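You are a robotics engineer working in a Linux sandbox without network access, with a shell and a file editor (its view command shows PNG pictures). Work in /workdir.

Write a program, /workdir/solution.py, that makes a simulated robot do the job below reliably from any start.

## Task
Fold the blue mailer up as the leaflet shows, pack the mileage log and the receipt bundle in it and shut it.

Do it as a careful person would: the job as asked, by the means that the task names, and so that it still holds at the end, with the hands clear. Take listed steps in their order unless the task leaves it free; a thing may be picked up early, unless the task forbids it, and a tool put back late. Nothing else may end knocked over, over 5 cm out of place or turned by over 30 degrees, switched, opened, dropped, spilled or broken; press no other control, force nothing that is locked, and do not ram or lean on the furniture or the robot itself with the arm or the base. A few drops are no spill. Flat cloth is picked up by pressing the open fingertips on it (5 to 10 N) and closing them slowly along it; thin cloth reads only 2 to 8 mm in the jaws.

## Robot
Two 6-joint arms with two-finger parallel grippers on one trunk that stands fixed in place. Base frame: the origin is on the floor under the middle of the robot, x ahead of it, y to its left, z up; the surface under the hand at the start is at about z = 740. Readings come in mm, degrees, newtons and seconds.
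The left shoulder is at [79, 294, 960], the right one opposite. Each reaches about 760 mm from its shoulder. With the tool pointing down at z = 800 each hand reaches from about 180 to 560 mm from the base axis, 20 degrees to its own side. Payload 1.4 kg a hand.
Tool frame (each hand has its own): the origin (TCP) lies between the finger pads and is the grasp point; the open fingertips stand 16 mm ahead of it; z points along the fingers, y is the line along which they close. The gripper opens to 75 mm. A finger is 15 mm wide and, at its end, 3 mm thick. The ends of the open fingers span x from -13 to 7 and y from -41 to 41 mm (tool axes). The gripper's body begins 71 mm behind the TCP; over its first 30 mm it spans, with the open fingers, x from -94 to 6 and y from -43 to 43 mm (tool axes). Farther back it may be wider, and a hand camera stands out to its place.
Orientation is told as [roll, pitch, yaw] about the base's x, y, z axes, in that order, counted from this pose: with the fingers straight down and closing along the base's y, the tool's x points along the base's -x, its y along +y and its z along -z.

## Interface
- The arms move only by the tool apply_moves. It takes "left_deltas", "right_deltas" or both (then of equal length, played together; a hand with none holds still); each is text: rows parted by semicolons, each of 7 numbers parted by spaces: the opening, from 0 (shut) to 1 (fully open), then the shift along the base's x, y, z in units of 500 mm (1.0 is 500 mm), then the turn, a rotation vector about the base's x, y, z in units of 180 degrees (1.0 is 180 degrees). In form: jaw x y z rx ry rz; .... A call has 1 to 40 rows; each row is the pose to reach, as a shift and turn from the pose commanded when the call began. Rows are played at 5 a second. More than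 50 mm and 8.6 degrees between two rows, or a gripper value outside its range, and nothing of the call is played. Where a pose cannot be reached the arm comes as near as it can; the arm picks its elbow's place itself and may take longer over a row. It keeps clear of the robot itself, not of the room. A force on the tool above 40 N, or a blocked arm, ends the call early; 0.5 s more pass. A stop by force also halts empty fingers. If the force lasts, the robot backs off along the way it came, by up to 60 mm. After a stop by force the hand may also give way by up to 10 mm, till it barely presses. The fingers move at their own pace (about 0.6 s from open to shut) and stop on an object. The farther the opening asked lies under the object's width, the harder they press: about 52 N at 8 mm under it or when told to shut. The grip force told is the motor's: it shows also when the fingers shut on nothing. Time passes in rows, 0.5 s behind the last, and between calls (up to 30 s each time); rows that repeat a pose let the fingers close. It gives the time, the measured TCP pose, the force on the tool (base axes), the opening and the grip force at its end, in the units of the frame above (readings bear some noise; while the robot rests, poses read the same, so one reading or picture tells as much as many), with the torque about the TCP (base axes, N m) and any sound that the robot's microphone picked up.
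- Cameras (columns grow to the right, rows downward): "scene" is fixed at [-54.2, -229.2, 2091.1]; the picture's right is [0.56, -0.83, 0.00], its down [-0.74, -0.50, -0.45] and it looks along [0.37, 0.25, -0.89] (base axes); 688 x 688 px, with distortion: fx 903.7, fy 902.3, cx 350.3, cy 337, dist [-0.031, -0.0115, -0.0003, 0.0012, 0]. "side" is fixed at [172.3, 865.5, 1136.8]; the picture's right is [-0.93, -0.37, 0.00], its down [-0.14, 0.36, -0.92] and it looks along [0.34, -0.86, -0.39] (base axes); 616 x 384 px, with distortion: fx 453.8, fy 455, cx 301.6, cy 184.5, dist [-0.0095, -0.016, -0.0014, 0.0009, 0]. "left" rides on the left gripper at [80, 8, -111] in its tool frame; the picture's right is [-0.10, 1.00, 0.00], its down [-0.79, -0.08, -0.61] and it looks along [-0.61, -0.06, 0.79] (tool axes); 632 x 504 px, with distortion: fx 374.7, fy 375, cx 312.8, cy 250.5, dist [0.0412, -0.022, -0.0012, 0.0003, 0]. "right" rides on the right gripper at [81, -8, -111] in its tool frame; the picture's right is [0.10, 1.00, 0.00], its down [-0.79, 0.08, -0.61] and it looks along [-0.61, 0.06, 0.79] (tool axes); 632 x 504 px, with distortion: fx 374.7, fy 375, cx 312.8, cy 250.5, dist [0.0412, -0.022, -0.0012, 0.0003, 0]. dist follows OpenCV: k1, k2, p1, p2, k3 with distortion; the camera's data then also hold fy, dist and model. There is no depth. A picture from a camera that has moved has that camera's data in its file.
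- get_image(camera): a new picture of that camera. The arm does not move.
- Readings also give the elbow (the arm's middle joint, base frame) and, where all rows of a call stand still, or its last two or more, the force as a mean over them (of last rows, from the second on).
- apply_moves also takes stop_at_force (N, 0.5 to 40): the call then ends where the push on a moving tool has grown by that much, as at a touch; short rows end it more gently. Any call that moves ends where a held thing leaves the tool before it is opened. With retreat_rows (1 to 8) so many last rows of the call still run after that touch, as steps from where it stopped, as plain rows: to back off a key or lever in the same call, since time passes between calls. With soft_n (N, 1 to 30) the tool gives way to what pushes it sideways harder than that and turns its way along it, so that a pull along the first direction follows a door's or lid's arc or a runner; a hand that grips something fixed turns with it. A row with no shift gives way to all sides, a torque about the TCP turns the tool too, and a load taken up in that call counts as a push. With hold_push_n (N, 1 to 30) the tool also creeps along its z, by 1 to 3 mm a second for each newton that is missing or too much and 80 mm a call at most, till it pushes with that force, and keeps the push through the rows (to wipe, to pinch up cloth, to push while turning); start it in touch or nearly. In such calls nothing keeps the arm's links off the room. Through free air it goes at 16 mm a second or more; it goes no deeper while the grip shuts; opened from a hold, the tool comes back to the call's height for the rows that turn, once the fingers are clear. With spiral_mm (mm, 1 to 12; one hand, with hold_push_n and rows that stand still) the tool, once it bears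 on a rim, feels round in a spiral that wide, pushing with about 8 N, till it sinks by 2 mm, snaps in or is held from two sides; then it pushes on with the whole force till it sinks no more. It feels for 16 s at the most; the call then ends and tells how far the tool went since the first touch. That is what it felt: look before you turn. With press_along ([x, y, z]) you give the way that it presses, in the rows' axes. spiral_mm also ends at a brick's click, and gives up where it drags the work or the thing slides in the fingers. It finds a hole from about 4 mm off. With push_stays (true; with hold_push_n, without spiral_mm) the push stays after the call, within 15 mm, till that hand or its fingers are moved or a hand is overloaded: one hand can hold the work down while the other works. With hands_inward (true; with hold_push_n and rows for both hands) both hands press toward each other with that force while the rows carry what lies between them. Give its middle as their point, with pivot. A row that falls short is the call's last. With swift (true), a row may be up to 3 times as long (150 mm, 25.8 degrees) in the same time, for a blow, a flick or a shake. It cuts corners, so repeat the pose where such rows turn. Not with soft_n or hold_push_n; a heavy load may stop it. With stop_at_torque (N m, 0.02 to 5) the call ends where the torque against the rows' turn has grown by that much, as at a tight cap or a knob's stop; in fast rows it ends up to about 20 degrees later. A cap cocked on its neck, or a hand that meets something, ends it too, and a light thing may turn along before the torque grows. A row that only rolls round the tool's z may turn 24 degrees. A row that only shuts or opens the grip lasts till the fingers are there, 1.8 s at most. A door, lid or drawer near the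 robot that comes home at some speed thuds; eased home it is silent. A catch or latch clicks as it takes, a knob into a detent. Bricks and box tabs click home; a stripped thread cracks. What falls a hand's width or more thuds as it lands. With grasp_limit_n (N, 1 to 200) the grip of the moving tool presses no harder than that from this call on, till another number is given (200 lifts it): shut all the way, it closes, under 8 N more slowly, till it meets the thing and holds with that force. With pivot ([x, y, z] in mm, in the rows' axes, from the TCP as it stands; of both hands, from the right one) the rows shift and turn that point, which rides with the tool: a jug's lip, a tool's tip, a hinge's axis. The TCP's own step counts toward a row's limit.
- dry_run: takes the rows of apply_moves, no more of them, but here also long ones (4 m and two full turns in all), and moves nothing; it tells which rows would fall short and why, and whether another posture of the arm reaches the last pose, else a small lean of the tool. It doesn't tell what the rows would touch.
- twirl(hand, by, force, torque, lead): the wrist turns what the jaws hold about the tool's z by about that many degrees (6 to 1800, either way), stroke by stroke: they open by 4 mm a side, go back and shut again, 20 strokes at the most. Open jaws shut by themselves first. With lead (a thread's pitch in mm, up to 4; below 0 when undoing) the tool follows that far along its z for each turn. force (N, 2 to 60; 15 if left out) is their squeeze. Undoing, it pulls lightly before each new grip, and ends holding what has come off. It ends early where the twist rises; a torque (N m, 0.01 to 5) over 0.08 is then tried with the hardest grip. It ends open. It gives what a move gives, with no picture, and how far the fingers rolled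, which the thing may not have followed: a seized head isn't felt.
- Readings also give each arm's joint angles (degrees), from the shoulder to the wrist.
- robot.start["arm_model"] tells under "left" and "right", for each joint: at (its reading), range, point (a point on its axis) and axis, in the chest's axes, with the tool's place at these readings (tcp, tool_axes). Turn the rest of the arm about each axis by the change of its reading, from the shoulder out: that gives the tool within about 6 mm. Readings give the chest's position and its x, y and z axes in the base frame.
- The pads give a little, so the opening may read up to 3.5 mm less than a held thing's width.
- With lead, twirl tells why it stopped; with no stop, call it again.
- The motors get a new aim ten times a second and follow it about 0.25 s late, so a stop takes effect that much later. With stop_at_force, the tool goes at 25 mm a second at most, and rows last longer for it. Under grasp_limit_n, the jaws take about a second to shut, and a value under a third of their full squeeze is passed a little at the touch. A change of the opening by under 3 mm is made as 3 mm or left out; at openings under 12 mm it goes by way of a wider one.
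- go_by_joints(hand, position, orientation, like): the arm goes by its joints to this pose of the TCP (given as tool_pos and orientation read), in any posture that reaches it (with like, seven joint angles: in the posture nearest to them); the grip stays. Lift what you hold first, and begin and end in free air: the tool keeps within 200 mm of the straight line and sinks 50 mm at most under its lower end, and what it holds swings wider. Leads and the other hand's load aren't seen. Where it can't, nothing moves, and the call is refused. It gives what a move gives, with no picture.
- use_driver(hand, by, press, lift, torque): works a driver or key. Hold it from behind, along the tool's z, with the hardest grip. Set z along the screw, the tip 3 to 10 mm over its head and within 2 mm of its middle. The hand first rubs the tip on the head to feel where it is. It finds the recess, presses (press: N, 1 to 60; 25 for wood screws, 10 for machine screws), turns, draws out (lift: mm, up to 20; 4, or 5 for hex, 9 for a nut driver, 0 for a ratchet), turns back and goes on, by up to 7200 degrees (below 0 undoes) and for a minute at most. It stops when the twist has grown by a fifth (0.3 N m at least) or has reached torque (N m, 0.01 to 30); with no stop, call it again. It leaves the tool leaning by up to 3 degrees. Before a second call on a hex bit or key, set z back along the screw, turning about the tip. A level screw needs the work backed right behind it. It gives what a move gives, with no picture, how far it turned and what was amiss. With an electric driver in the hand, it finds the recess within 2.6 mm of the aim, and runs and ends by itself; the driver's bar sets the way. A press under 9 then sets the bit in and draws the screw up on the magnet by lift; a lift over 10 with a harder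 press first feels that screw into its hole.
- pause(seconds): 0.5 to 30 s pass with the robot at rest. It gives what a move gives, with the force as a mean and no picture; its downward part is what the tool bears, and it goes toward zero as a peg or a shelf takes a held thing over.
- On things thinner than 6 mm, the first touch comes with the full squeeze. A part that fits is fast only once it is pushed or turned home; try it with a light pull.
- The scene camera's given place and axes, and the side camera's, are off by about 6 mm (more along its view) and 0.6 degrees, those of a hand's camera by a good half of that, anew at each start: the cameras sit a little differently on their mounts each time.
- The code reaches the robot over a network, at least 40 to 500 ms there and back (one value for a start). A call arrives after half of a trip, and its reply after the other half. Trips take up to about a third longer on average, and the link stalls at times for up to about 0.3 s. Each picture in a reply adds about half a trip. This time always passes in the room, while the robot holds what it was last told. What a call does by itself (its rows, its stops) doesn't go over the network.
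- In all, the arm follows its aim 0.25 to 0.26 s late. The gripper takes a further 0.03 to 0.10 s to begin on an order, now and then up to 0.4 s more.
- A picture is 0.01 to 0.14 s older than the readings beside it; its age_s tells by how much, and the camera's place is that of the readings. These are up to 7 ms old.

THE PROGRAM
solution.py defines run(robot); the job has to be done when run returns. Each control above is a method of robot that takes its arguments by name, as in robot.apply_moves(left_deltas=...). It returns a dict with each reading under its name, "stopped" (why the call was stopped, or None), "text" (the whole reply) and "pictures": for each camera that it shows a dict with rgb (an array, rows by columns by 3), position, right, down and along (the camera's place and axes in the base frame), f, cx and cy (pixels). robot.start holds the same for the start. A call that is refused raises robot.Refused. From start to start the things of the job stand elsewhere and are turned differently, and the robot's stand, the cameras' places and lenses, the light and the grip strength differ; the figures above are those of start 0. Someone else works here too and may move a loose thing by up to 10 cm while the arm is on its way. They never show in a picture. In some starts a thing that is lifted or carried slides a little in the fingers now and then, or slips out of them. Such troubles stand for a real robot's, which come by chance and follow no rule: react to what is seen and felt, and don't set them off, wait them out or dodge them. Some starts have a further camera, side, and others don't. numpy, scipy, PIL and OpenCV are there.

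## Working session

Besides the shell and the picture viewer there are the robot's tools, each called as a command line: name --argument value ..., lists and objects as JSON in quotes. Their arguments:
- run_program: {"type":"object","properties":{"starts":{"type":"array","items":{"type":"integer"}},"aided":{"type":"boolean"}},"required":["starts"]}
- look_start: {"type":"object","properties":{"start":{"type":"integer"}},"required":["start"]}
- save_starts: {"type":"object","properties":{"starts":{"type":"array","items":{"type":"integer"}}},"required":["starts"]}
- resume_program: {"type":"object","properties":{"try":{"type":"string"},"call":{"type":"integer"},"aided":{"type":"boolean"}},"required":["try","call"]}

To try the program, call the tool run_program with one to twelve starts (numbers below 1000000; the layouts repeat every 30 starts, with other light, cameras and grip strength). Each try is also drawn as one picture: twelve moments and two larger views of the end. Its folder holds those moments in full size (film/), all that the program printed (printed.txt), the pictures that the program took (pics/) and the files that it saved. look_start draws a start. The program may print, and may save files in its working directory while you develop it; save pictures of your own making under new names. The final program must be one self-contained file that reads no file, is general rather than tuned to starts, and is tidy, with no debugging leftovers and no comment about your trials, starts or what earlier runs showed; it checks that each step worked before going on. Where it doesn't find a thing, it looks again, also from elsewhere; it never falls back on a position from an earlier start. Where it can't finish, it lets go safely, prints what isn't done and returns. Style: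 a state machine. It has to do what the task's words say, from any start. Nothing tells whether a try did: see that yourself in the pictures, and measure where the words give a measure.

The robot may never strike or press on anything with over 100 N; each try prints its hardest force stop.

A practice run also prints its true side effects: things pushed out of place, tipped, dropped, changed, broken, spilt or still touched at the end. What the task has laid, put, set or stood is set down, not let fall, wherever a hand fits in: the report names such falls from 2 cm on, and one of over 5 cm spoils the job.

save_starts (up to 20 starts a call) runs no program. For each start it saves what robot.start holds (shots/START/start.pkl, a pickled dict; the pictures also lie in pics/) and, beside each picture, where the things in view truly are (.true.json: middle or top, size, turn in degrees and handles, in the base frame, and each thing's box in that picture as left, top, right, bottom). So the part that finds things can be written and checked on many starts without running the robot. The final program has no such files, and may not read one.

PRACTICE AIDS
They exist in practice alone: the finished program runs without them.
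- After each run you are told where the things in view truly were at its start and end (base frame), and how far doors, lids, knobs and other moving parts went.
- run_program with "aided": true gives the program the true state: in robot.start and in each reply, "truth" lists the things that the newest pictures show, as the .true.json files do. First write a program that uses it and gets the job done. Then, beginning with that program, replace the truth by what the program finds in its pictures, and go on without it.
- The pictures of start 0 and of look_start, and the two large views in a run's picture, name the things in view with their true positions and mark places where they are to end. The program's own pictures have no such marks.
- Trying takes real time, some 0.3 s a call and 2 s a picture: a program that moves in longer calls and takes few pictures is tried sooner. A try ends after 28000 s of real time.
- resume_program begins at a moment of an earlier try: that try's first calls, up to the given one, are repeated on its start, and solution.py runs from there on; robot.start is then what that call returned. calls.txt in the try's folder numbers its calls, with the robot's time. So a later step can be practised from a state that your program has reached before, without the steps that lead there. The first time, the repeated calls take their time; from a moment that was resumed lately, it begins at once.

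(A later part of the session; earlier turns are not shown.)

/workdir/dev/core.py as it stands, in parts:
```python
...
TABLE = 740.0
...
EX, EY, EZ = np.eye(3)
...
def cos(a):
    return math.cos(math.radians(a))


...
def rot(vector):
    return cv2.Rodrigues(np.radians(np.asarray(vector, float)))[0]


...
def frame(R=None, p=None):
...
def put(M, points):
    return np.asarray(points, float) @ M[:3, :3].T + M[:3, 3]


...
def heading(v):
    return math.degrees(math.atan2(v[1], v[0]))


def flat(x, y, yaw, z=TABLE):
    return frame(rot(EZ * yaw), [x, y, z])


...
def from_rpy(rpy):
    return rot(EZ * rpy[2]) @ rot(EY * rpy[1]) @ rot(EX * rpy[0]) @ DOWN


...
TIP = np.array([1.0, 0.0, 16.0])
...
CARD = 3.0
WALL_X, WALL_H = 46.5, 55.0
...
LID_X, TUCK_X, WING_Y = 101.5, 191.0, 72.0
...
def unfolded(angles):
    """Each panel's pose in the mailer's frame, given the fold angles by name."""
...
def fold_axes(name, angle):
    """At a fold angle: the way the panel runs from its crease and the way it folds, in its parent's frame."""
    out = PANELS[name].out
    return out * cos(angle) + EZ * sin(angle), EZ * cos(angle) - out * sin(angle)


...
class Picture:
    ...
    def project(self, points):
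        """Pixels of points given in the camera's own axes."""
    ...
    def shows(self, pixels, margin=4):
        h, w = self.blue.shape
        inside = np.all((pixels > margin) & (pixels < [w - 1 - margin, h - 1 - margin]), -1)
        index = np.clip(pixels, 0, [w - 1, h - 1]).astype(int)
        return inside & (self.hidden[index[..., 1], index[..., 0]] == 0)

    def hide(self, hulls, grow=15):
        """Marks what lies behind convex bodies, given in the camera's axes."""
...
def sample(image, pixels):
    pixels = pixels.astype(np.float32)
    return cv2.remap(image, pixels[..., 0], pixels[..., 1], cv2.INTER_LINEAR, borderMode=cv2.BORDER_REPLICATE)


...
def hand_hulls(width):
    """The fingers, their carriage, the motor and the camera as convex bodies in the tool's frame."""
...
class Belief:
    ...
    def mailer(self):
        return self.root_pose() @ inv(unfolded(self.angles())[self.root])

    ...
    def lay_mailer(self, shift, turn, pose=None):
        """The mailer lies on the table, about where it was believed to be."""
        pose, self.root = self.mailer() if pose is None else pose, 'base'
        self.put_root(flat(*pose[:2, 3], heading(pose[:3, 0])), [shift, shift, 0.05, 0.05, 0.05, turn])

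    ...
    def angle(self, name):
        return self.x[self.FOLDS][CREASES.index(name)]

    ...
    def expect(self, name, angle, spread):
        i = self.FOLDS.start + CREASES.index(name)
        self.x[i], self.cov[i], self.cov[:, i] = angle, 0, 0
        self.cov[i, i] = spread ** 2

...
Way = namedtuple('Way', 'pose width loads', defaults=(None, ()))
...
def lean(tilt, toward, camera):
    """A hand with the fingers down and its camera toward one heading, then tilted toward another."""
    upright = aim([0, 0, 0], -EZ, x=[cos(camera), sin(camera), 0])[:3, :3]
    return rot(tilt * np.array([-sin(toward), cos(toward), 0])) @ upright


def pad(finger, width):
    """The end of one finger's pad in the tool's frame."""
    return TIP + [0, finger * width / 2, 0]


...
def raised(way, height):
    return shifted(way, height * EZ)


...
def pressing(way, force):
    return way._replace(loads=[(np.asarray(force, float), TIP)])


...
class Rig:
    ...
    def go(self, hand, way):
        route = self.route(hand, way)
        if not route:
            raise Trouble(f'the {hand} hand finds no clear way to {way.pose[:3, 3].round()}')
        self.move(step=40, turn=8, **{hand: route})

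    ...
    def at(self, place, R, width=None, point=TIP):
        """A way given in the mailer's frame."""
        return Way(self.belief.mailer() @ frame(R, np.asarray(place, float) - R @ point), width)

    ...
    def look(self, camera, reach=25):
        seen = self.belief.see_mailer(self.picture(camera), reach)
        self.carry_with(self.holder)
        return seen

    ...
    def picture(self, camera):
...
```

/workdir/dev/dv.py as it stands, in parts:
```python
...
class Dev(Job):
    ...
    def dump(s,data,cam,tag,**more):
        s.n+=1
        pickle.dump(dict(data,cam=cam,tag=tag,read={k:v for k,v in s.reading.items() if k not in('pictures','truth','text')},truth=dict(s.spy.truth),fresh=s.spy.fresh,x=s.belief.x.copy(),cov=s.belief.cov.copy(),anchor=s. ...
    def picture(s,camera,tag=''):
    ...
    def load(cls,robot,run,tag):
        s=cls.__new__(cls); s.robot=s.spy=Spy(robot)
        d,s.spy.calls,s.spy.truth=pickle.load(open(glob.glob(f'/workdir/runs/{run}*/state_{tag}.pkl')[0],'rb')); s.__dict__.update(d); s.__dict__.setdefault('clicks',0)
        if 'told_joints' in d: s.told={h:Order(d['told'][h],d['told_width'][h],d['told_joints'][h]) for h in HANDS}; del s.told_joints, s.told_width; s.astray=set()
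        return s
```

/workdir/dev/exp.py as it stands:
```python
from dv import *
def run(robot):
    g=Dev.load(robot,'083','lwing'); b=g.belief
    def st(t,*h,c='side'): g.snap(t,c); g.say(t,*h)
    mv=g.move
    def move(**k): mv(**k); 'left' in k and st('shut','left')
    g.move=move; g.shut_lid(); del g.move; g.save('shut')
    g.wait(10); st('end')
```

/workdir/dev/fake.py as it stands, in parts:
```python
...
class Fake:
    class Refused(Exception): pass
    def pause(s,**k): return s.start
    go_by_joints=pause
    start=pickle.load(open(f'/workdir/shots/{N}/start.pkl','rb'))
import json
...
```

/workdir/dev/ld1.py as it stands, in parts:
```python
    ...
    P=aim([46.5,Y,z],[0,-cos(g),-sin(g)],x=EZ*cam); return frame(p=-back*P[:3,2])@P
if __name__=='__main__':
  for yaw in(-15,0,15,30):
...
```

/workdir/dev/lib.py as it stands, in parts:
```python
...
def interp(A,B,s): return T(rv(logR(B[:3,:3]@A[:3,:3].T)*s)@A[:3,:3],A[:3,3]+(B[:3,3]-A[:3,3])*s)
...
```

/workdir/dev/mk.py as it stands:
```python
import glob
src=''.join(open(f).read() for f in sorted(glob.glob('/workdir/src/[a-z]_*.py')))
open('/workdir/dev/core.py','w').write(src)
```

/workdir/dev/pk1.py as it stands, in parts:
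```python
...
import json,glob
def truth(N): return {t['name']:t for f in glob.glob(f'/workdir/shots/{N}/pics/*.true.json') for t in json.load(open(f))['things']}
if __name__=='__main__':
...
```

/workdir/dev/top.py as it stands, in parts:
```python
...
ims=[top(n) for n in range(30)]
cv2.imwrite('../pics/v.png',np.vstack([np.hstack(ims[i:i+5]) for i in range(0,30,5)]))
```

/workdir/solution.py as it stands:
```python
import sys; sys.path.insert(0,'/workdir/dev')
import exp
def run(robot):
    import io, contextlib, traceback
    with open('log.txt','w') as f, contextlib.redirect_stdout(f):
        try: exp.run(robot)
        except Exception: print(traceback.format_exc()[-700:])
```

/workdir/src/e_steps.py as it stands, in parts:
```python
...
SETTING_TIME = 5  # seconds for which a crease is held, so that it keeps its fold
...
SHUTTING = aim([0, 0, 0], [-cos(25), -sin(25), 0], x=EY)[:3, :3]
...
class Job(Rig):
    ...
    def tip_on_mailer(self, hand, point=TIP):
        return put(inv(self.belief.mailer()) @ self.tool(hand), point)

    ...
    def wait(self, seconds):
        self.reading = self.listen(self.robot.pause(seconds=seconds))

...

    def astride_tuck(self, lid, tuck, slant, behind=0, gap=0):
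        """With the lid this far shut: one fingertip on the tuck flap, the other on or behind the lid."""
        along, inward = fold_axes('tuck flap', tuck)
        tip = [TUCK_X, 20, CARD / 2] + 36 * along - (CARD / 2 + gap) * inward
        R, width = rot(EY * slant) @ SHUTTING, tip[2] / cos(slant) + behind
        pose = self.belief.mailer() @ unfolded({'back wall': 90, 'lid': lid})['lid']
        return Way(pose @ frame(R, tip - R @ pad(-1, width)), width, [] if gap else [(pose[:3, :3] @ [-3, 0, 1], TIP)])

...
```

resume_program --try "083_start27" --call 312 --aided true

```text
start 27: the program ran to its end; ended at 728 s after 32 calls; force stops 0; side effects: records box flap is still touched; picture: runs/084_start27/film.png
truly, at the start (base frame, mm): blue mailer middle [377.0, 93.0, 741.0], turned -98.0 degrees; mileage log middle [536.0, -284.0, 752.0], turned -127.0 degrees; blue mailer inside top [381.0, 93.0, 743.0], turned -98.0 degrees; receipt bundle middle [461.0, -219.0, 752.0], turned -136.0 degrees; blue mailer front wall middle [304.0, 103.0, 741.0], turned to 0.0 degrees (shut 90.0, open 0.0); blue mailer right front ear middle [292.0, 4.0, 741.0], turned to -0.0 degrees (shut 90.0, open 0.0); blue mailer right outer wall middle [362.0, -17.0, 741.0], turned to -0.0 degrees (shut 90.0, open 0.0); blue mailer left front ear middle [319.0, 202.0, 741.0], turned to -0.0 degrees (shut 90.0, open 0.0); blue mailer back wall middle [451.0, 83.0, 741.0], turned to -0.0 degrees (shut 90.0, open 0.0); blue mailer left outer wall middle [392.0, 203.0, 741.0], turned to -0.0 degrees (shut 90.0, open 0.0); blue mailer right wall top middle [358.0, -47.0, 741.0], turned to -0.0 degrees (shut 90.0, open 0.0); blue mailer right back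 ear middle [436.0, -15.0, 741.0], turned to 0.0 degrees (shut 90.0, open 0.0); blue mailer left wall top middle [396.0, 234.0, 741.0], turned to -0.0 degrees (shut 90.0, open 0.0); blue mailer right inner wall middle [354.0, -77.0, 741.0], turned to -0.0 degrees (shut 90.0, open 0.0); blue mailer left back ear middle [462.0, 183.0, 741.0], turned to 0.0 degrees (shut 90.0, open 0.0); blue mailer left inner wall middle [400.0, 264.0, 741.0], turned to -0.0 degrees (shut 90.0, open 0.0)
truly, at the end (base frame, mm): blue mailer middle [297.0, 122.0, 741.0], turned -89.0 degrees; mileage log middle [313.0, 130.0, 751.0], turned -88.0 degrees; blue mailer inside top [301.0, 122.0, 743.0], turned -89.0 degrees; receipt bundle middle [314.0, 129.0, 767.0], turned -89.0 degrees; blue mailer tuck flap middle [300.0, 122.0, 884.0], turned to 78.7 degrees (shut 90.0, open 0.0); blue mailer lid middle [334.0, 123.0, 840.0], turned to 11.9 degrees (shut 90.0, open 0.0); blue mailer left lid wing middle [313.0, 194.0, 836.0], turned to 90.0 degrees (shut 90.0, open 0.0); blue mailer left wall top middle [296.0, 202.0, 797.0], turned to 90.2 degrees (shut 90.0, open 0.0); blue mailer right lid wing middle [315.0, 50.0, 836.0], turned to 87.6 degrees (shut 90.0, open 0.0); blue mailer right wall top middle [298.0, 42.0, 796.0], turned to 94.3 degrees (shut 90.0, open 0.0); blue mailer left inner wall middle [296.0, 198.0, 770.0], turned to 89.0 degrees (shut 90.0, open 0.0); blue mailer back wall middle [343.0, 123.0, 769.0], turned to 90.4 degrees (shut 90.0, open 0.0); blue mailer left outer wall middle [296.0, 206.0, 769.0], turned to 89.5 degrees (shut 90.0, open 0.0); blue mailer right outer wall middle [298.0, 39.0, 769.0], turned to 89.5 degrees (shut 90.0, open 0.0); blue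 mailer front wall middle [251.0, 121.0, 769.0], turned to 90.2 degrees (shut 90.0, open 0.0); blue mailer right front ear middle [272.0, 42.0, 767.0], turned to 89.4 degrees (shut 90.0, open 0.0)
truly, parts that move: blue mailer front wall turns from 90 (shut) to 0 (open) degrees: 0 at the start, 0 to 91.4 on the way, 90.2 at the end; blue mailer right front ear turns from 90 (shut) to 0 (open) degrees: -0 at the start, -0 to 89.4 on the way, 89.4 at the end; blue mailer right outer wall turns from 90 (shut) to 0 (open) degrees: -0 at the start, -0 to 89.5 on the way, 89.5 at the end; blue mailer left front ear turns from 90 (shut) to 0 (open) degrees: -0 at the start, -0 to 89.4 on the way, 89.4 at the end; blue mailer back wall turns from 90 (shut) to 0 (open) degrees: -0 at the start, -0 to 91.4 on the way, 90.4 at the end; blue mailer left outer wall turns from 90 (shut) to 0 (open) degrees: -0 at the start, -0 to 89.5 on the way, 89.5 at the end; blue mailer right wall top turns from 90 (shut) to 0 (open) degrees: -0 at the start, -0 to 94.4 on the way, 94.3 at the end; blue mailer right back ear turns from 90 (shut) to 0 (open) degrees: 0 at the start, 0 to 89.4 on the way, 89.4 at the end
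```

```bash
cd /workdir; export S='s/ (fw|bw|[lr][fb]e|[lr]ow|[lr]wt|[lr]iw)=[0-9]+//g; s/\.0([],])/\1/g'; W=220 ./lg | grep -v '^\['
```

```text
/workdir/runs/084_start27
  look 44 right 30/41 at [358.1 120.1 741.5] -2 tilt 0 l=3 tf=56 llw=91 rlw=88 | TRUE box [364, 116, 741] -2 tilt 0 l=-1 tf=53 llw=90 rlw=88
 shut box [364, 116, 741] -2 tilt 0 l=-1 tf=53 llw=90 rlw=88  | L tip [ 38.2  21.1 195.4] F [-0.1  0.5 -0.8] w 44.3
  look 46 left 49/67 at [361.  121.  741.5] -1 tilt 0 tf=45 llw=88 rlw=88 | TRUE box [364, 116, 741] -2 tilt 0 l=-1 tf=53 llw=90 rlw=88
 shut box [364, 116, 741] -2 tilt 0 l=13 tf=110 llw=90 rlw=88  | L tip [ 13.1  20.6 120.7] F [ 4.1 -1.5  4.5] w 39.7
  look 48 right 59/74 at [360.1 119.  741.5] -2 tilt 0 l=16 tf=110 llw=86 rlw=88 | TRUE box [364, 116, 741] -2 tilt 0 l=13 tf=110 llw=90 rlw=88
 shut box [359, 116, 741] -1 tilt 0 l=8 tf=121 llw=90 rlw=88  | L tip [ 14.1  21.5 118.6] F [-0.   1.5  3.7] w 36.2
  look 50 right 56/75 at [356.8 119.  741.5] -1 tilt 0 l=12 tf=118 llw=86 rlw=88 | TRUE box [359, 116, 741] -1 tilt 0 l=8 tf=121 llw=90 rlw=88
 shut box [356, 116, 741] 0 tilt 0 l=16 tf=132 llw=90 rlw=88  | L tip [  7.1  20.5 109.3] F [ 1.  -0.1  2.8] w 33.2
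  look 52 right 28/50 at [352.7 118.9 741.5] -2 tilt 0 l=23 tf=113 llw=86 rlw=88 | TRUE box [356, 116, 741] 0 tilt 0 l=16 tf=132 llw=90 rlw=88
 shut box [351, 116, 741] 0 tilt 0 l=21 tf=142 llw=90 rlw=88  | L tip [  4.1  19.1 101.3] F [1.2 0.1 3.9] w 31.1
  look 54 right 19/48 at [349.8 119.5 741.5] 0 tilt 0 l=45 tf=124 llw=86 rlw=88 | TRUE box [351, 116, 741] 0 tilt 0 l=21 tf=142 llw=90 rlw=88
 shut box [351, 116, 741] 1 tilt 0 l=39 tf=144 llw=90 rlw=88  | L tip [-4.  16.  86.6] F [0.9 0.4 3.6] w 31.3
  look 56 right 17/28 at [349.5 119.5 741.5] 0 tilt 0 l=65 tf=120 llw=86 rlw=88 | TRUE box [351, 116, 741] 1 tilt 0 l=39 tf=144 llw=90 rlw=88
 shut box [350, 116, 741] 1 tilt 0 l=29 tf=92 llw=90 rlw=88  | L tip [-9.  17.6 84.9] F [ 2.2 -1.3  4.3] w 60.2
 shut box [350, 116, 741] 1 tilt 0 l=27 tf=113 llw=90 rlw=88  | L tip [-0.9 16.  67.2] F [ 1.8 -0.1  8. ] w 60.2
   >> 710.1 ['stopped in row 7 (left hand): the held thing left the tool; the commanded pose is now the measured one']
 shut box [309, 119, 741] 1 tilt 0 l=12 tf=100 llw=90 rlw=88  | L tip [-33.1  18.3  74.2] F [ 1.5 -0.1  0.5] w 59.7
 shut box [297, 122, 741] 1 tilt 0 l=12 tf=79 llw=90 rlw=88  | L tip [-48.7  25.2 110.6] F [-0.4 -0.4 -0.6] w 59.7
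 end box [297, 122, 741] 1 tilt 0 l=12 tf=79 llw=90 rlw=88 
shut=342 
```

```bash
cd /workdir; python3 - <<'E'
p='src/e_steps.py'; s=open(p).read()
a=s.index("    def astride_tuck(self"); 
s=s[:a]+'''    def astride_tuck(self, lid, tuck, slant=20, behind=0, gap=0):
        """With the lid this far shut: one fingertip on the tuck flap, the other on or behind the lid."""
        along, inward = fold_axes('tuck flap', tuck)
        tip = [TUCK_X, 20, CARD / 2] + 34 * along - (CARD / 2 + gap) * inward
        R, width = rot(EY * slant) @ SHUTTING, tip[2] / cos(slant) + behind
        pose = self.belief.mailer() @ unfolded({'back wall': 90, 'lid': lid})['lid']
        push = pose[:3, :3] @ [-3.5, 0, np.interp(lid, [0, 35], [0.3, 2.2])]
        return Way(pose @ frame(R, tip - R @ pad(-1, width)), width, [] if gap else [(push, TIP)])

    def felt_lid(self):
        """How far lid and tuck flap are folded, by the fingertips that lie on them."""
        rear, front = (self.tip_on_mailer('left', pad(finger, self.width('left'))) for finger in (1, -1))
        out = rear - [WALL_X, 0, CARD / 2 + WALL_H]
        lid = heading([out[2], -out[0]]) + math.degrees(CARD / 2 / norm(out[::2]))
        out = put(inv(unfolded({'back wall': 90, 'lid': lid})['lid']), front) - [TUCK_X, 0, CARD / 2]
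        return lid, heading(out[::2]) + math.degrees(CARD / 2 / norm(out[::2]))

    def on_lid(self, lid, tilt, width, force):
        """The rear fingertip on the lid."""
        R = rot(EY * (lid - tilt)) @ SHUTTING
        pose = unfolded({'back wall': 90, 'lid': lid})['lid'] @ frame(R, [LID_X + 60, 20, 0] - R @ pad(1, width))
        return pressing(Way(self.belief.mailer() @ pose, width), -force * EZ)

    def watch_lid(self, lid, tuck):
        self.belief.lay_mailer(4, 2)
        self.belief.expect('lid', lid, 6)
        self.belief.expect('tuck flap', tuck, 8)
        self.look('right')
        return self.belief.angle('tuck flap')

    def shut_lid(self):
        self.go('right', self.at([-65, -175, 70], lean(30, -105, -105), 60))
        start = self.watch_lid(0, self.belief.angle('tuck flap'))
        self.go('left', raised(self.astride_tuck(0, start, 8, 14), 35))
        self.look('left')
        self.move(step=8, hold=1, left=[self.astride_tuck(0, start, 8, 14, 4), self.astride_tuck(3, 85, 16, 10),
                                       self.astride_tuck(8, 105, 20, 5), self.astride_tuck(10, 122)])
        for lid in (20, 30, 40, 48, 56, 65):
            print('felt',np.array(self.felt_lid()))
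            self.watch_lid(*self.felt_lid())
            self.move(step=6, turn=4, hold=1, left=[self.astride_tuck(lid, 122)])
        print('felt',np.array(self.felt_lid()))
        self.watch_lid(*self.felt_lid())
        if self.belief.angle('lid') < 57: return
        self.move(step=6, turn=4, hold=1, left=[self.on_lid(67, 30, 42, 4), self.on_lid(69, 8, 56, 4)])
        self.move(step=5, turn=4, hold=2, left=[self.on_lid(80, 3, 56, 6), self.on_lid(90, 0, 56, 10)])
        self.wait(2 * SETTING_TIME)
        way = self.on_lid(90, 0, 56, 0)
        self.move(step=2, left=[way, raised(way, 16)])
        self.move(left=[raised(way, 60)])
'''
open(p,'w').write(s)
E
cd dev; python3 mk.py; python3 fake.py 27 2>&1 | uniq | cut -c1-200
```

```text
shut t=678  L [ 40.4  20.  198. ] q[ 20  25  79  73  65 -69]:   R [ -65. -175.   70.] q[ 41  12 132  11  74 -27]:  gap 57
shut t=681  L [ 21.   20.  120.1] q[ 21  27  97  57  65 -69]: l=-5f tf=-7f  R [ -65. -175.   70.] q[ 41  12 132  11  74 -27]:  gap 74
felt [ 10. 122.]
shut t=683  L [ 10.3  20.  114.7] q[ 23  16 113  42  69 -66]: l=-5f tf=-7f  R [ -65. -175.   70.] q[ 41  12 132  11  74 -27]:  gap 60
felt [ 20. 122.]
shut t=685  L [  0.8  20.  107.6] q[ 26   7 127  27  73 -64]: l=-5f tf=-7f  R [ -65. -175.   70.] q[ 41  12 132  11  74 -27]:  gap 70
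felt [ 30. 122.]
shut t=686  L [-7.4 20.  98.9] q[ 30   1 140  12  78 -63]: l=-5f tf=-7f  R [ -65. -175.   70.] q[ 41  12 132  11  74 -27]:  gap 65
felt [ 40. 122.]
shut t=688  L [-12.8  20.   90.9] q[ 33  -3 150  -2  83 -62]: l=-6f tf=-4f  R [ -65. -175.   70.] q[ 41  12 132  11  74 -27]:  gap 56
felt [ 48. 122.]
shut t=689  L [-17.   20.   82.4] q[ 36  -2 159 -18  89 -62]: l=-6f tf=-4f  R [ -65. -175.   70.] q[ 41  12 132  11  74 -27]:  gap 58
felt [ 56. 122.]
shut t=691  L [-20.2  20.   72.1] q[ 40   5 167 -41  96 -63]: l=-6f tf=-5f  R [ -65. -175.   70.] q[ 41  12 132  11  74 -27]:  gap 61
felt [ 65. 122.]
shut t=694  L [-36.7  20.   75.5] q[ 29   6 137  20  73 -61]: l=-3f  R [ -65. -175.   70.] q[ 41  12 132  11  74 -27]:  gap 55
shut t=697  L [-41.5  20.   58. ] q[ 27  15 133  26  70 -62]: l=-6f  R [ -65. -175.   70.] q[ 41  12 132  11  74 -27]:  gap 59
shut t=6  L [-41.5  20.   74. ] q[ 27  10 129  27  69 -62]: l=-3f  R [ -65. -175.   70.] q[ 41  12 132  11  74 -27]:  gap 62
shut t=7  L [-41.5  20.  118. ] q[ 27   5 124  38  69 -62]:   R [ -65. -175.   70.] q[ 41  12 132  11  74 -27]:  gap 56
end t=7  L [-41.5  20.  118. ] q[ 27   5 124  38  69 -62]:   R [ -65. -175.   70.] q[ 41  12 132  11  74 -27]:  gap 56
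cpu 0.5
```

resume_program --try "083_start27" --call 312 --aided true

```text
start 27: the program ran to its end; ended at 727 s after 37 calls; force stops 0; side effects: none; picture: runs/085_start27/film.png
truly, at the start (base frame, mm): blue mailer middle [377.0, 93.0, 741.0], turned -98.0 degrees; mileage log middle [536.0, -284.0, 752.0], turned -127.0 degrees; blue mailer inside top [381.0, 93.0, 743.0], turned -98.0 degrees; receipt bundle middle [461.0, -219.0, 752.0], turned -136.0 degrees; blue mailer front wall middle [304.0, 103.0, 741.0], turned to 0.0 degrees (shut 90.0, open 0.0); blue mailer right front ear middle [292.0, 4.0, 741.0], turned to -0.0 degrees (shut 90.0, open 0.0); blue mailer right outer wall middle [362.0, -17.0, 741.0], turned to -0.0 degrees (shut 90.0, open 0.0); blue mailer left front ear middle [319.0, 202.0, 741.0], turned to -0.0 degrees (shut 90.0, open 0.0); blue mailer back wall middle [451.0, 83.0, 741.0], turned to -0.0 degrees (shut 90.0, open 0.0); blue mailer left outer wall middle [392.0, 203.0, 741.0], turned to -0.0 degrees (shut 90.0, open 0.0); blue mailer right wall top middle [358.0, -47.0, 741.0], turned to -0.0 degrees (shut 90.0, open 0.0); blue mailer right back ear middle [436.0, -15.0, 741.0], turned to 0.0 degrees (shut 90.0, open 0.0); blue mailer left wall top middle [396.0, 234.0, 741.0], turned to -0.0 degrees (shut 90.0, open 0.0); blue mailer right inner wall middle [354.0, -77.0, 741.0], turned to -0.0 degrees (shut 90.0, open 0.0); blue mailer left back ear middle [462.0, 183.0, 741.0], turned to 0.0 degrees (shut 90.0, open 0.0); blue mailer left inner wall middle [400.0, 264.0, 741.0], turned to -0.0 degrees (shut 90.0, open 0.0)
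truly, at the end (base frame, mm): blue mailer middle [379.0, 122.0, 741.0], turned -94.0 degrees; mileage log middle [389.0, 127.0, 751.0], turned -93.0 degrees; receipt bundle middle [389.0, 126.0, 767.0], turned -95.0 degrees; blue mailer lid middle [379.0, 122.0, 794.0], turned to 91.5 degrees (shut 90.0, open 0.0); blue mailer left wall top middle [385.0, 202.0, 797.0], turned to 90.2 degrees (shut 90.0, open 0.0); blue mailer front wall middle [332.0, 125.0, 769.0], turned to 89.1 degrees (shut 90.0, open 0.0); blue mailer tuck flap middle [335.0, 125.0, 768.0], turned to 88.0 degrees (shut 90.0, open 0.0); blue mailer left lid wing middle [386.0, 194.0, 775.0], turned to 90.1 degrees (shut 90.0, open 0.0); blue mailer left inner wall middle [384.0, 198.0, 770.0], turned to 89.0 degrees (shut 90.0, open 0.0); blue mailer left outer wall middle [385.0, 205.0, 769.0], turned to 89.5 degrees (shut 90.0, open 0.0); blue mailer right wall top middle [373.0, 42.0, 796.0], turned to 94.3 degrees (shut 90.0, open 0.0); blue mailer back wall middle [425.0, 119.0, 769.0], turned to 91.4 degrees (shut 90.0, open 0.0); blue mailer right outer wall middle [373.0, 39.0, 769.0], turned to 89.5 degrees (shut 90.0, open 0.0); blue mailer right inner wall middle [374.0, 46.0, 769.0], turned to 84.9 degrees (shut 90.0, open 0.0); records tray middle [499.0, -251.0, 745.0], turned -131.0 degrees; mailer leaflet middle [747.0, 159.0, 873.0], turned -105.0 degrees
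truly, parts that move: blue mailer front wall turns from 90 (shut) to 0 (open) degrees: 0 at the start, 0 to 90.2 on the way, 89.1 at the end; blue mailer right front ear turns from 90 (shut) to 0 (open) degrees: -0 at the start, -0 to 89.4 on the way, 89.4 at the end; blue mailer right outer wall turns from 90 (shut) to 0 (open) degrees: -0 at the start, -0 to 89.5 on the way, 89.5 at the end; blue mailer left front ear turns from 90 (shut) to 0 (open) degrees: -0 at the start, -0 to 89.4 on the way, 89.4 at the end; blue mailer back wall turns from 90 (shut) to 0 (open) degrees: -0 at the start, -0 to 91.4 on the way, 91.4 at the end; blue mailer left outer wall turns from 90 (shut) to 0 (open) degrees: -0 at the start, -0 to 89.5 on the way, 89.5 at the end; blue mailer right wall top turns from 90 (shut) to 0 (open) degrees: -0 at the start, -0 to 94.4 on the way, 94.3 at the end; blue mailer right back ear turns from 90 (shut) to 0 (open) degrees: 0 at the start, 0 to 0 on the way, 0 at the end
```

```bash
cd /workdir; export S='s/ (fw|bw|[lr][fb]e|[lr]ow|[lr]wt|[lr]iw)=[0-9]+//g; s/\.0([],])/\1/g'; W=220 ./lg | grep -v '^\['
```

```text
/workdir/runs/085_start27
  look 44 right 28/35 at [356.7 117.2 741.5] -2 tilt 0 l=3 tf=56 llw=91 rlw=88 | TRUE box [364, 116, 741] -2 tilt 0 l=-1 tf=53 llw=90 rlw=88
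 shut box [364, 116, 741] -2 tilt 0 l=-1 tf=53 llw=90 rlw=88  | L tip [ 39.2  21.  195.2] F [ 0.2  0.3 -0.5] w 44.3
  look 46 left 55/67 at [360.6 119.  741.5] -2 tilt 0 tf=52 llw=85 rlw=89 | TRUE box [364, 116, 741] -2 tilt 0 l=-1 tf=53 llw=90 rlw=88
 shut box [364, 116, 741] -2 tilt 0 l=12 tf=114 llw=90 rlw=88  | L tip [ 15.4  19.  122.7] F [ 1.  -1.5  4. ] w 33.2
felt [ 14.6 112.8]
  look 48 right 61/76 at [360.6 118.5 741.5] -2 tilt 0 l=15 tf=114 llw=84 rlw=89 | TRUE box [364, 116, 741] -2 tilt 0 l=12 tf=114 llw=90 rlw=88
 shut box [364, 116, 741] -2 tilt 0 l=22 tf=118 llw=90 rlw=88  | L tip [  4.   19.7 114.6] F [ 0.3 -0.6  4.3] w 33.2
felt [ 25.6 114.4]
  look 50 right 33/54 at [361.  119.  741.5] -2 tilt 0 l=27 tf=116 llw=85 rlw=89 | TRUE box [364, 116, 741] -2 tilt 0 l=22 tf=118 llw=90 rlw=88
 shut box [364, 116, 741] -2 tilt 0 l=32 tf=119 llw=90 rlw=88  | L tip [ -6.6  19.3 106.1] F [ 0.3 -0.3  3.6] w 33.2
felt [ 36.6 112.9]
  look 52 right 46/60 at [361.4 119.5 741.5] -2 tilt 0 l=36 tf=117 llw=85 rlw=89 | TRUE box [364, 116, 741] -2 tilt 0 l=32 tf=119 llw=90 rlw=88
 shut box [364, 116, 741] -2 tilt 0 l=44 tf=120 llw=90 rlw=88  | L tip [-15.2  19.2  95.1] F [ 0.5 -1.6  3.6] w 33.2
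felt [ 47.8 112.4]
  look 54 right 31/43 at [361.8 120.1 741.5] -2 tilt 0 l=47 tf=118 llw=85 rlw=89 | TRUE box [364, 116, 741] -2 tilt 0 l=44 tf=120 llw=90 rlw=88
 shut box [366, 117, 741] -2 tilt 0 l=53 tf=121 llw=90 rlw=88  | L tip [-18.8  19.3  86.2] F [-0.4 -0.3  3.3] w 33.2
felt [ 55.1 114.5]
  look 56 right 23/35 at [364.  121.4 741.5] -3 tilt 0 l=56 tf=119 llw=85 rlw=89 | TRUE box [366, 117, 741] -2 tilt 0 l=53 tf=121 llw=90 rlw=88
 shut box [371, 119, 741] -3 tilt 0 l=60 tf=119 llw=90 rlw=88  | L tip [-21.5  19.9  78. ] F [-1.4  1.1  3.2] w 33.2
felt [ 61.8 115.7]
  look 58 right 25/32 at [367.8 123.  741.5] -3 tilt 0 l=63 tf=117 llw=85 rlw=88 | TRUE box [371, 119, 741] -3 tilt 0 l=60 tf=119 llw=90 rlw=88
 shut box [379, 122, 741] -4 tilt 0 l=68 tf=118 llw=90 rlw=88  | L tip [-20.9  20.9  69.3] F [-0.6 -0.6  2. ] w 33.2
felt [ 67.7 121. ]
  look 60 right 17/22 at [373.3 121.  741.5] -5 tilt 0 l=68 tf=121 llw=85 rlw=88 | TRUE box [379, 122, 741] -4 tilt 0 l=68 tf=118 llw=90 rlw=88
 shut box [380, 122, 741] -4 tilt 0 l=65 tf=104 llw=90 rlw=88  | L tip [-32.   22.3  75.2] F [-0.8  0.1  1.7] w 56.4
 shut box [379, 122, 741] -4 tilt 0 l=92 tf=88 llw=90 rlw=89  | L tip [-40.5  23.6  54. ] F [-0.  -1.4  5.6] w 56.2
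 shut box [379, 122, 741] -4 tilt 0 l=92 tf=88 llw=90 rlw=89  | L tip [-41.9  21.5  71.1] F [ 2.4 -0.2 -1.5] w 56.2
 shut box [379, 122, 741] -4 tilt 0 l=92 tf=88 llw=90 rlw=89  | L tip [-42.4  22.  115. ] F [-0.9 -0.5 -0.8] w 56.2
 end box [379, 122, 741] -4 tilt 0 l=92 tf=88 llw=90 rlw=89 
shut=347 
```

View /workdir/runs/085_start27/film.png

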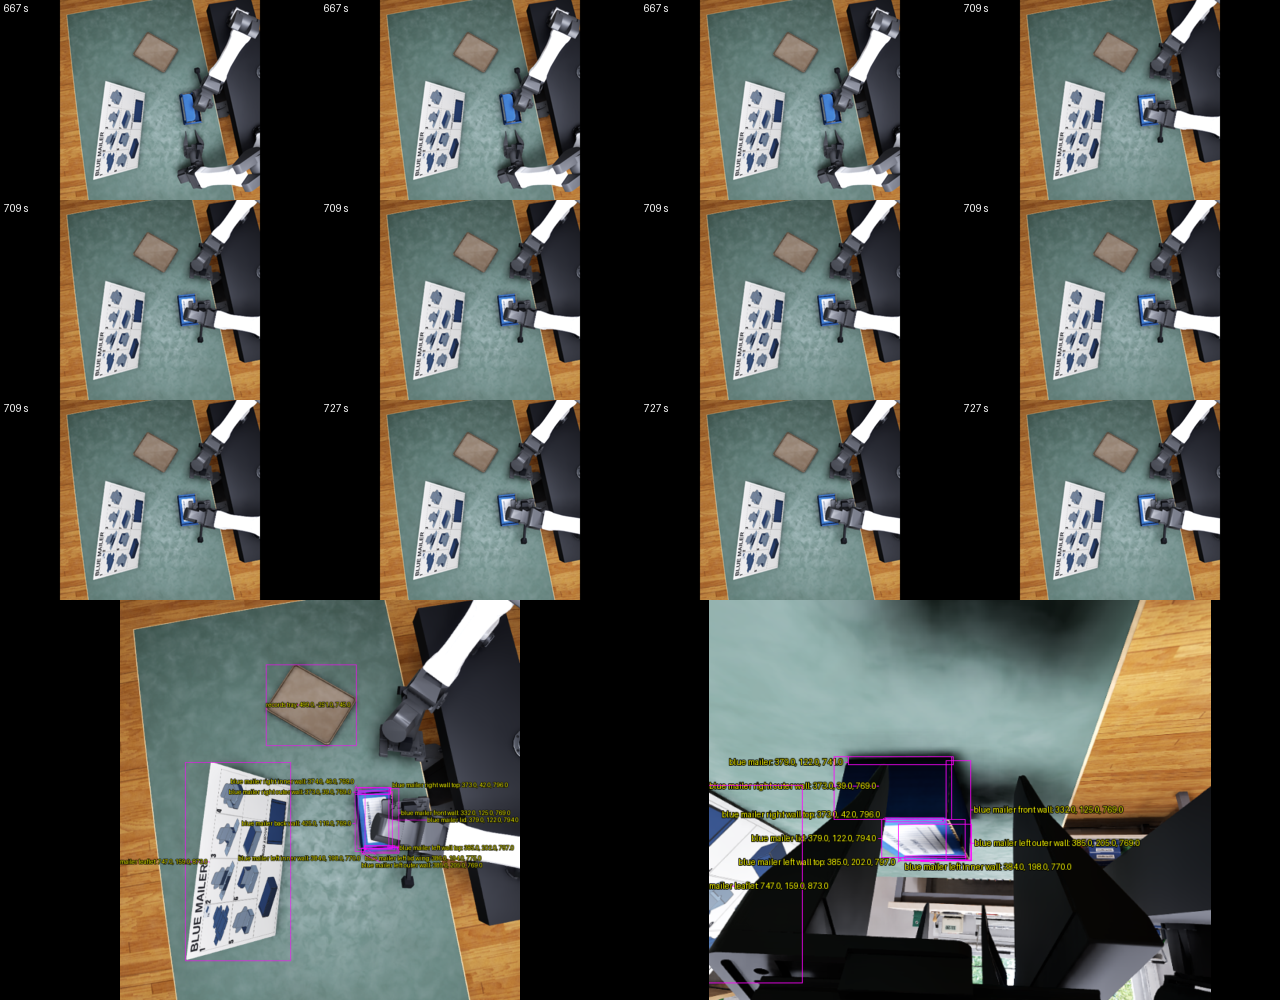

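```bash
cd /workdir; cat dev/exp_right.py; ls runs | tail -30 | tr '\n' ' '; grep -n "exp.py\|import" solution.py; for r in 068 070 072 074 076 077 078; do echo; echo $r; ls runs/$r*/ | grep -c snap; done; cat lg
```

```text
from dv import *
def run(robot):
    g=Dev.load(robot,'069','left'); b=g.belief; h='left'
    def st(t,c='side'): g.peek(c); g.say(t,h)
    g.move(hold=1,left=[g.astride(h,76,34)]); g.move(hold=1,left=[g.astride(h,34,34)]); g.seat_tab(h); st('seated'); g.press_wall_top(h); st('pressed')
    if not g.clicks and not FAKE: return
    w=g.wait; g.wait=lambda t:(st('wait','scene'),w(t))
    g.hold_side('left'); g.grip('right',24); g.move(right=[drawn_back(g.goal['right'],70)]); g.park('right'); st('R off'); h='right'
    here=b.mailer(); place=flat(363,254,-21)
    g.move(left=[g.held_at(frame(p=8*EZ)@here),g.held_at(frame(p=8*EZ)@place),g.held_at(place)]); g.press_down(); g.look('scene'); g.save('moved')
    g.fold_ear(h,'back',148); st('back ear','scene'); g.fold_ear(h,'front',148); st('front ear','scene'); g.park(h); g.save('ears')
    g.raise_strip(h,flat(360,190,-8,TABLE+60)@about(np.array([0,80,0.]),EX*-20),flat(365,150,0)); g.look(h); g.save('raised')
    g.roll_strip(h); g.save('rolled'); g.close_strip(h); st('shut','scene')
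    g.seat_tab(h); st('seated','scene')
    g.press_wall_top(h); g.snap('pressed','scene'); g.save('pressed')
    g.park('right'); g.grip('left',30); g.move(left=[raised(g.goal['left'],70)]); g.park('left'); g.look('scene'); g.snap('free','side'); g.save('free')
057_start27 057_start7 058_start27 059_start27 060_start27 061_start27 062_start27 063_start27 064_start27 065_start27 066_start27 067_start27 068_start27 069_start27 070_start27 071_start27 072_start27 073_start27 074_start27 075_start27 076_start27 077_start27 078_start27 079_start27 080_start27 081_start27 082_start27 083_start27 084_start27 085_start27 1:import sys; sys.path.insert(0,'/workdir/dev')
2:import exp
4:    import io, contextlib, traceback

068
0

070
2

072
0

074
9

076
0

077
9

078
15
#!/bin/bash
n=$(ls -d /workdir/runs/* | tail -1 | sed 's/.*runs\///; s/_.*//'); n=${1:-$n}
for d in /workdir/runs/${n}_*; do echo $d; grep -v '^CP' $d/log.txt | sed -E "${S:-s/^$//}" | cut -c1-${W:-210}; grep '^CP' $d/log.txt | awk '{printf "%s=%s ",$2,$4}'; echo; done
```

```bash
cd /workdir/dev; cat > it1.py <<'E'
from dv import *
import json,sys
def truth(N):
    return {t['name']:t for f in glob.glob(f'/workdir/shots/{N}/pics/*.true.json') for t in json.load(open(f))['things']}
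def start(N): return pickle.load(open(f'/workdir/shots/{N}/start.pkl','rb'))
if __name__=='__main__':
    tiles=[]
    for N in range(30):
        T=truth(N); st=start(N); pic=Picture('scene',st['pictures']['scene'])
        names=[n for n in ('mileage log','receipt bundle') if n in T]
        c=np.mean([T[n]['centre'] for n in names],0) if names else np.array([400,-200,750.])
        g=np.stack(np.meshgrid(c[0]+np.arange(130,-130,-1.25),c[1]+np.arange(130,-130,-1.25),indexing='ij'),-1)
        px=pic.project(put(inv(pic.pose),np.dstack([g,np.full(g.shape[:2],760.)])))
        im=sample(pic.rgb,px).copy(); cv2.putText(im,f'{N} {len(names)}',(2,12),0,.45,(255,255,0),1); tiles.append(im)
    cv2.imwrite('../pics/v.png',np.vstack([np.hstack(tiles[i:i+6]) for i in range(0,30,6)])[...,::-1])
    print({k:v for k,v in truth(0).items() if k in('mileage log','receipt bundle','records tray')})
E
python3 it1.py
```

```text
{'mileage log': {'name': 'mileage log', 'centre': [499.0, -200.0, 752.0], 'size': [112.0, 52.0, 16.0], 'yaw': -160.0, 'tilt': 0, 'foot_top_z': [744.0, 760.0], 'box': [-9, 300, 1, 317]}, 'receipt bundle': {'name': 'receipt bundle', 'centre': [471.0, -104.0, 752.0], 'size': [100.0, 50.0, 16.0], 'yaw': -169.0, 'tilt': 0, 'foot_top_z': [744.0, 760.0], 'box': [-9, 202, 66, 301]}}
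```

View /workdir/pics/v.png

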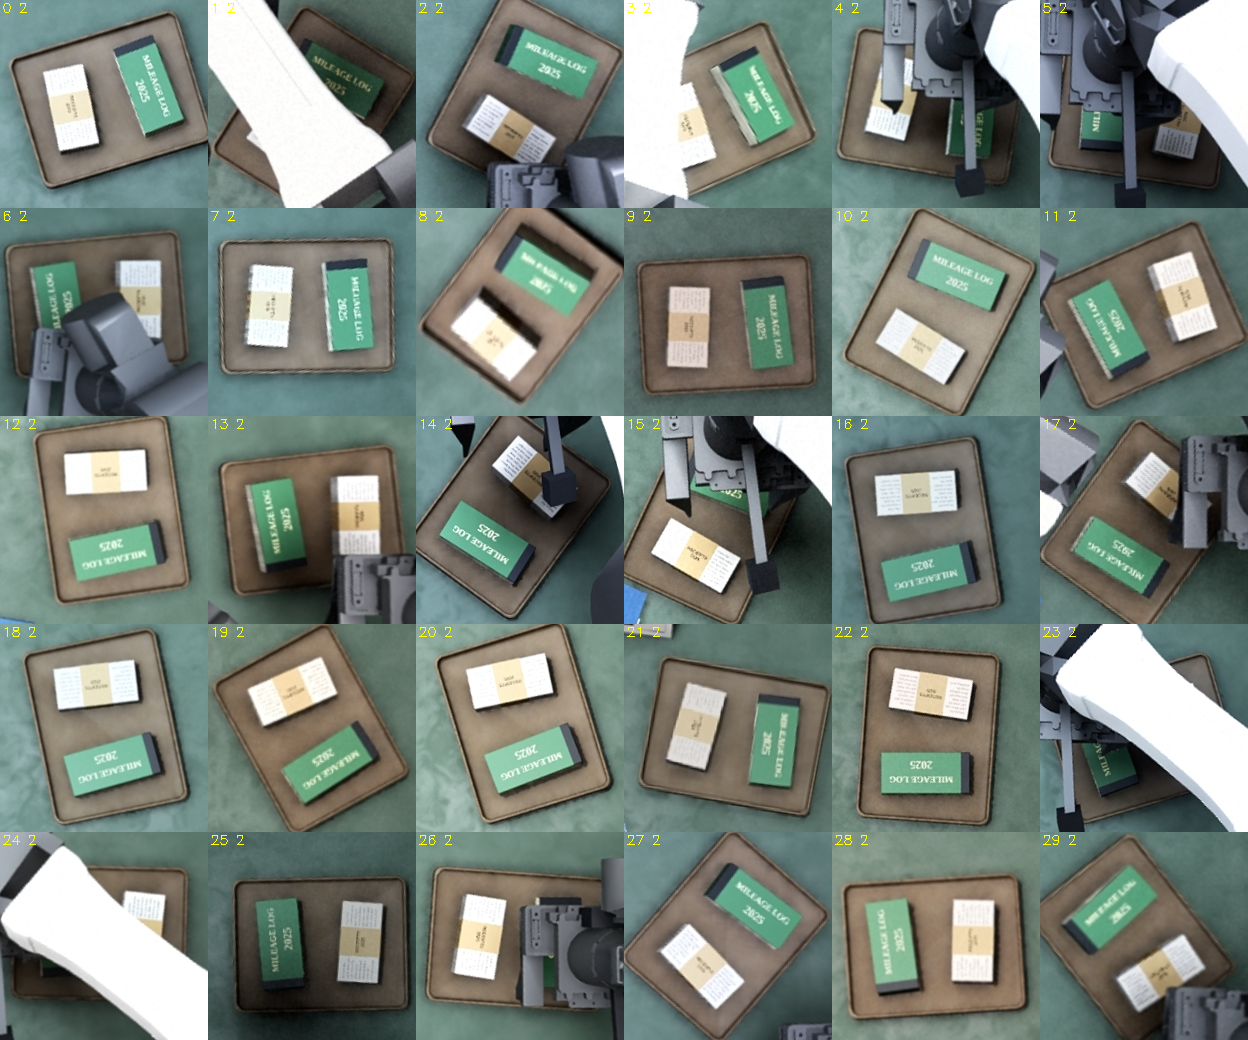

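```bash
cd /workdir; cat > src/c_witems.py <<'E'


# ---------------------------------------------------------------- the things to pack

THICK, TRAY = 16.0, 4.0
BRIGHT, GREEN, YELLOW = np.array([[1, 1, 1], [-3, 3, 0], [3, 0, -3]]) / 3
# marks: (a colour that falls off across a line of the top face, by about how much, a point, the way across, half its length)
Item = namedtuple('Item', 'name length breadth marks')
ITEMS = [
    Item('mileage log', 112, 52,
         [(GREEN, 0.35, (u, s * 26), (0, s), 16) for u in (-39, -6, 27) for s in (1, -1)]
         + [(GREEN, 0.35, (u, v), (np.sign(u), 0), 11) for u in (-56, 44) for v in (-13, 13)]
         + [(BRIGHT, 0.3, (u, 0), (np.sign(50 - u), 0), 22) for u in (44, 56)]),
    Item('receipt bundle', 100, 50,
         [(BRIGHT, 0.3, (u, s * 25), (0, s), 16) for u in (-33, 33) for s in (1, -1)]
         + [(BRIGHT, 0.3, (s * 50, v), (s, 0), 11) for v in (-13, 13) for s in (1, -1)]
         + [(YELLOW, 0.2, (s * 16, v), (-s, 0), 11) for v in (-13, 13) for s in (1, -1)])]


def find_item(picture, camera, item, middle, reach, top=TABLE + TRAY + THICK):
    """Best pose of an item's underside near a place, and how well its marks show there (1 at best)."""
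    step, border = max(2, reach / 80), 70
    n, m = int((reach + border) / step), int(border / step)
    offsets = np.stack(np.meshgrid(*[np.arange(-n, n + 1) * step] * 2, [0], indexing='ij'), -1)[:, :, 0]
    seen = put(inv(camera), offsets + [*middle[:2], top])
    pixels = picture.project(seen)
    view = np.log(sample(cv2.GaussianBlur(picture.rgb, (0, 0), 0.8), pixels).astype(np.float32) + 12)
    view = np.dstack([view, picture.shows(pixels) & (seen[..., 2] > 20)]).astype(np.float32)
    best = (-np.inf, None)
    for yaw in range(0, 360, 4):
        turned = cv2.warpAffine(view, cv2.getRotationMatrix2D((n, n), -yaw, 1), view.shape[:2])
        score, means = 0, {}
        for colour, fall, point, across, half in item.marks:
            size = tuple(int((7 if c else 2 * half) / step) | 1 for c in across[::-1])
            if size not in means:
                means[size] = cv2.blur(turned, size)
            inner, outer = (means[size][m + i:i - m, m + j:j - m] for i, j in
                            np.round((np.array(point) + np.outer([-4, 4], across)) / step).astype(int))
            known = np.minimum(inner[..., 3], outer[..., 3]) > 0.9
            score = score + known * np.tanh((inner - outer)[..., :3] @ colour.astype(np.float32) / fall) / len(item.marks)
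        i, j = np.unravel_index(score.argmax(), score.shape)
        if score[i, j] > best[0]:
            best = (score[i, j], flat(*middle[:2], yaw, top - THICK) @ frame(p=offsets[i + m, j + m]))
    return best[1], best[0]
E
cd dev; cat mk.py; python3 mk.py; cat > it2.py <<'E'
from it1 import *
for N in range(30):
    T=truth(N); st=start(N); o=f'{N:2d}'
    for cam in ('scene','right'):
        pic=Picture(cam,st['pictures'][cam]); t0=time.time()
        if cam=='right': pic.hide([put(inv(pic.pose)@frame(from_rpy(st['right_orientation']),st['right_tool_pos']),h) for h in hand_hulls(75)[:3]])
        for it in ITEMS:
            P,s=find_item(pic,pic.pose,it,(430,-200),260); t=T[it.name]
            d=P[:2,3]-t['centre'][:2]
            o+=f" | {s:.2f} {d[0]:4.0f} {d[1]:4.0f} {(heading(P[:3,0])-t['yaw']+90)%180-90:3.0f}"
    print(o,round(time.time()-t0,1))
E
python3 it2.py
```

```text
import glob
src=''.join(open(f).read() for f in sorted(glob.glob('/workdir/src/[a-z]_*.py')))
open('/workdir/dev/core.py','w').write(src)
 0 | 0.71    1  -12  -0 | 0.52  228   43 -23 | 0.26 -158   15  -4 | 0.53    4  -16   5 0.4
 1 | 0.59  -13  -12  -1 | 0.41   40  158 -24 | 0.86    3    4   3 | 0.38   77  -49  12 0.4
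 2 | 0.69   10   -7   3 | 0.53 -103  343  32 | 0.45  -20   -3   3 | 0.46   -5   14  -4 0.4
 3 | 0.77   -7   10   0 | 0.56  164  196 -19 | 0.63  -18    1   4 | 0.48   28  -87  13 0.4
 4 | 0.47    1    1  -2 | 0.48    7    6   3 | 0.83  -22   18   6 | 0.50  -12   13  -1 0.4
 5 | 0.41  -13    1  -4 | 0.54  -18  108 -71 | 0.71  -11  -15   4 | 0.49   10  -16   5 0.3
 6 | 0.50   23    5   2 | 0.53 -122  368  51 | 0.58  -11    7   2 | 0.48  -30   -1  23 0.3
 7 | 0.75    9    2  -1 | 0.53   12    4  -0 | 0.48  -14   -6  -1 | 0.44  -18  -94  76 0.3
 8 | 0.68   11    3  -1 | 0.49    7    7   0 | 0.45   14   45   3 | 0.39   44  -52  20 0.3
 9 | 0.76  -14    1   0 | 0.50  -11   -1   1 | 0.66   -7  -11  -4 | 0.49    7 -111   5 0.3
10 | 0.63   -2  -12   1 | 0.48    3    2   2 | 0.60   14    7  -7 | 0.42  109  -29   2 0.4
11 | 0.73   -1   -6   0 | 0.50    4   -2   1 | 0.47    3  -12  -4 | 0.49  -65   80 -19 0.4
12 | 0.68   11  -11  -2 | 0.50    8   -4  -1 | 0.59  -10  -25  -2 | 0.49 -121  -20 -81 0.4
13 | 0.77   -2   -8   2 | 0.61 -150  364 -81 | 0.72   -7    6  -2 | 0.49  -39   -6  19 0.4
14 | 0.73   13    8   2 | 0.61   -8  304  31 | 0.41   11   27  -6 | 0.47  224  145 -49 0.4
15 | 0.35    1   22   7 | 0.54   -2  -29  64 | 0.75   -6   19  -5 | 0.47    1   26   0 0.3
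16 | 0.65  -13   13   2 | 0.56 -318  367  -5 | 0.57  -19   24   2 | 0.49 -130   27 -81 0.4
17 | 0.76   -7   -2   2 | 0.49   14  -11  51 | 0.41   -7   16  -2 | 0.49   -2   21  -1 0.4
18 | 0.56    7   -6   3 | 0.51    4    7  -0 | 0.27  105   10  -9 | 0.47   21  -36   4 0.4
19 | 0.73    3    0   1 | 0.59    5  300 -26 | 0.57   -8    1  -3 | 0.50  -12   12  -2 0.4
20 | 0.57   12   -7   1 | 0.49  -88  -27  10 | 0.47   11   -3  -3 | 0.45  -69  -26 -46 0.4
21 | 0.69   -5  -11  -2 | 0.49   -8   -8  -1 | 0.59  -18   -4   6 | 0.49   65  -31  31 0.4
22 | 0.68   -6    7  -2 | 0.51 -106   20   7 | 0.59    8   42  -2 | 0.48  -73   51 -49 0.4
23 | 0.47  -15    1  -0 | 0.51   25  161 -27 | 0.79    4    4  -0 | 0.44  -18  -11  21 0.4
24 | 0.26 -108   20  89 | 0.50  104  179 -30 | 0.65   -5   -0   5 | 0.47    2   -1  -2 0.4
25 | 0.63    3  -10  -1 | 0.49   -6   93   8 | 0.70  -23   -1  -5 | 0.52  -14    2  -0 0.4
26 | 0.34 -200  -18 -88 | 0.58  295  207   5 | 0.70   -8   -3   0 | 0.49  -33  -82 -51 0.4
27 | 0.74    2   -0  -1 | 0.51 -101  209 -88 | 0.54   -7   -6  -1 | 0.48   -1   -2   0 0.4
28 | 0.56  -15    5   0 | 0.48   -3    4   1 | 0.34  -16  -96  -8 | 0.44  -53    4   9 0.4
29 | 0.70   -8   13   0 | 0.55  -69  -44  -7 | 0.49   19   -2   4 | 0.42   15   30 -23 0.4
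```

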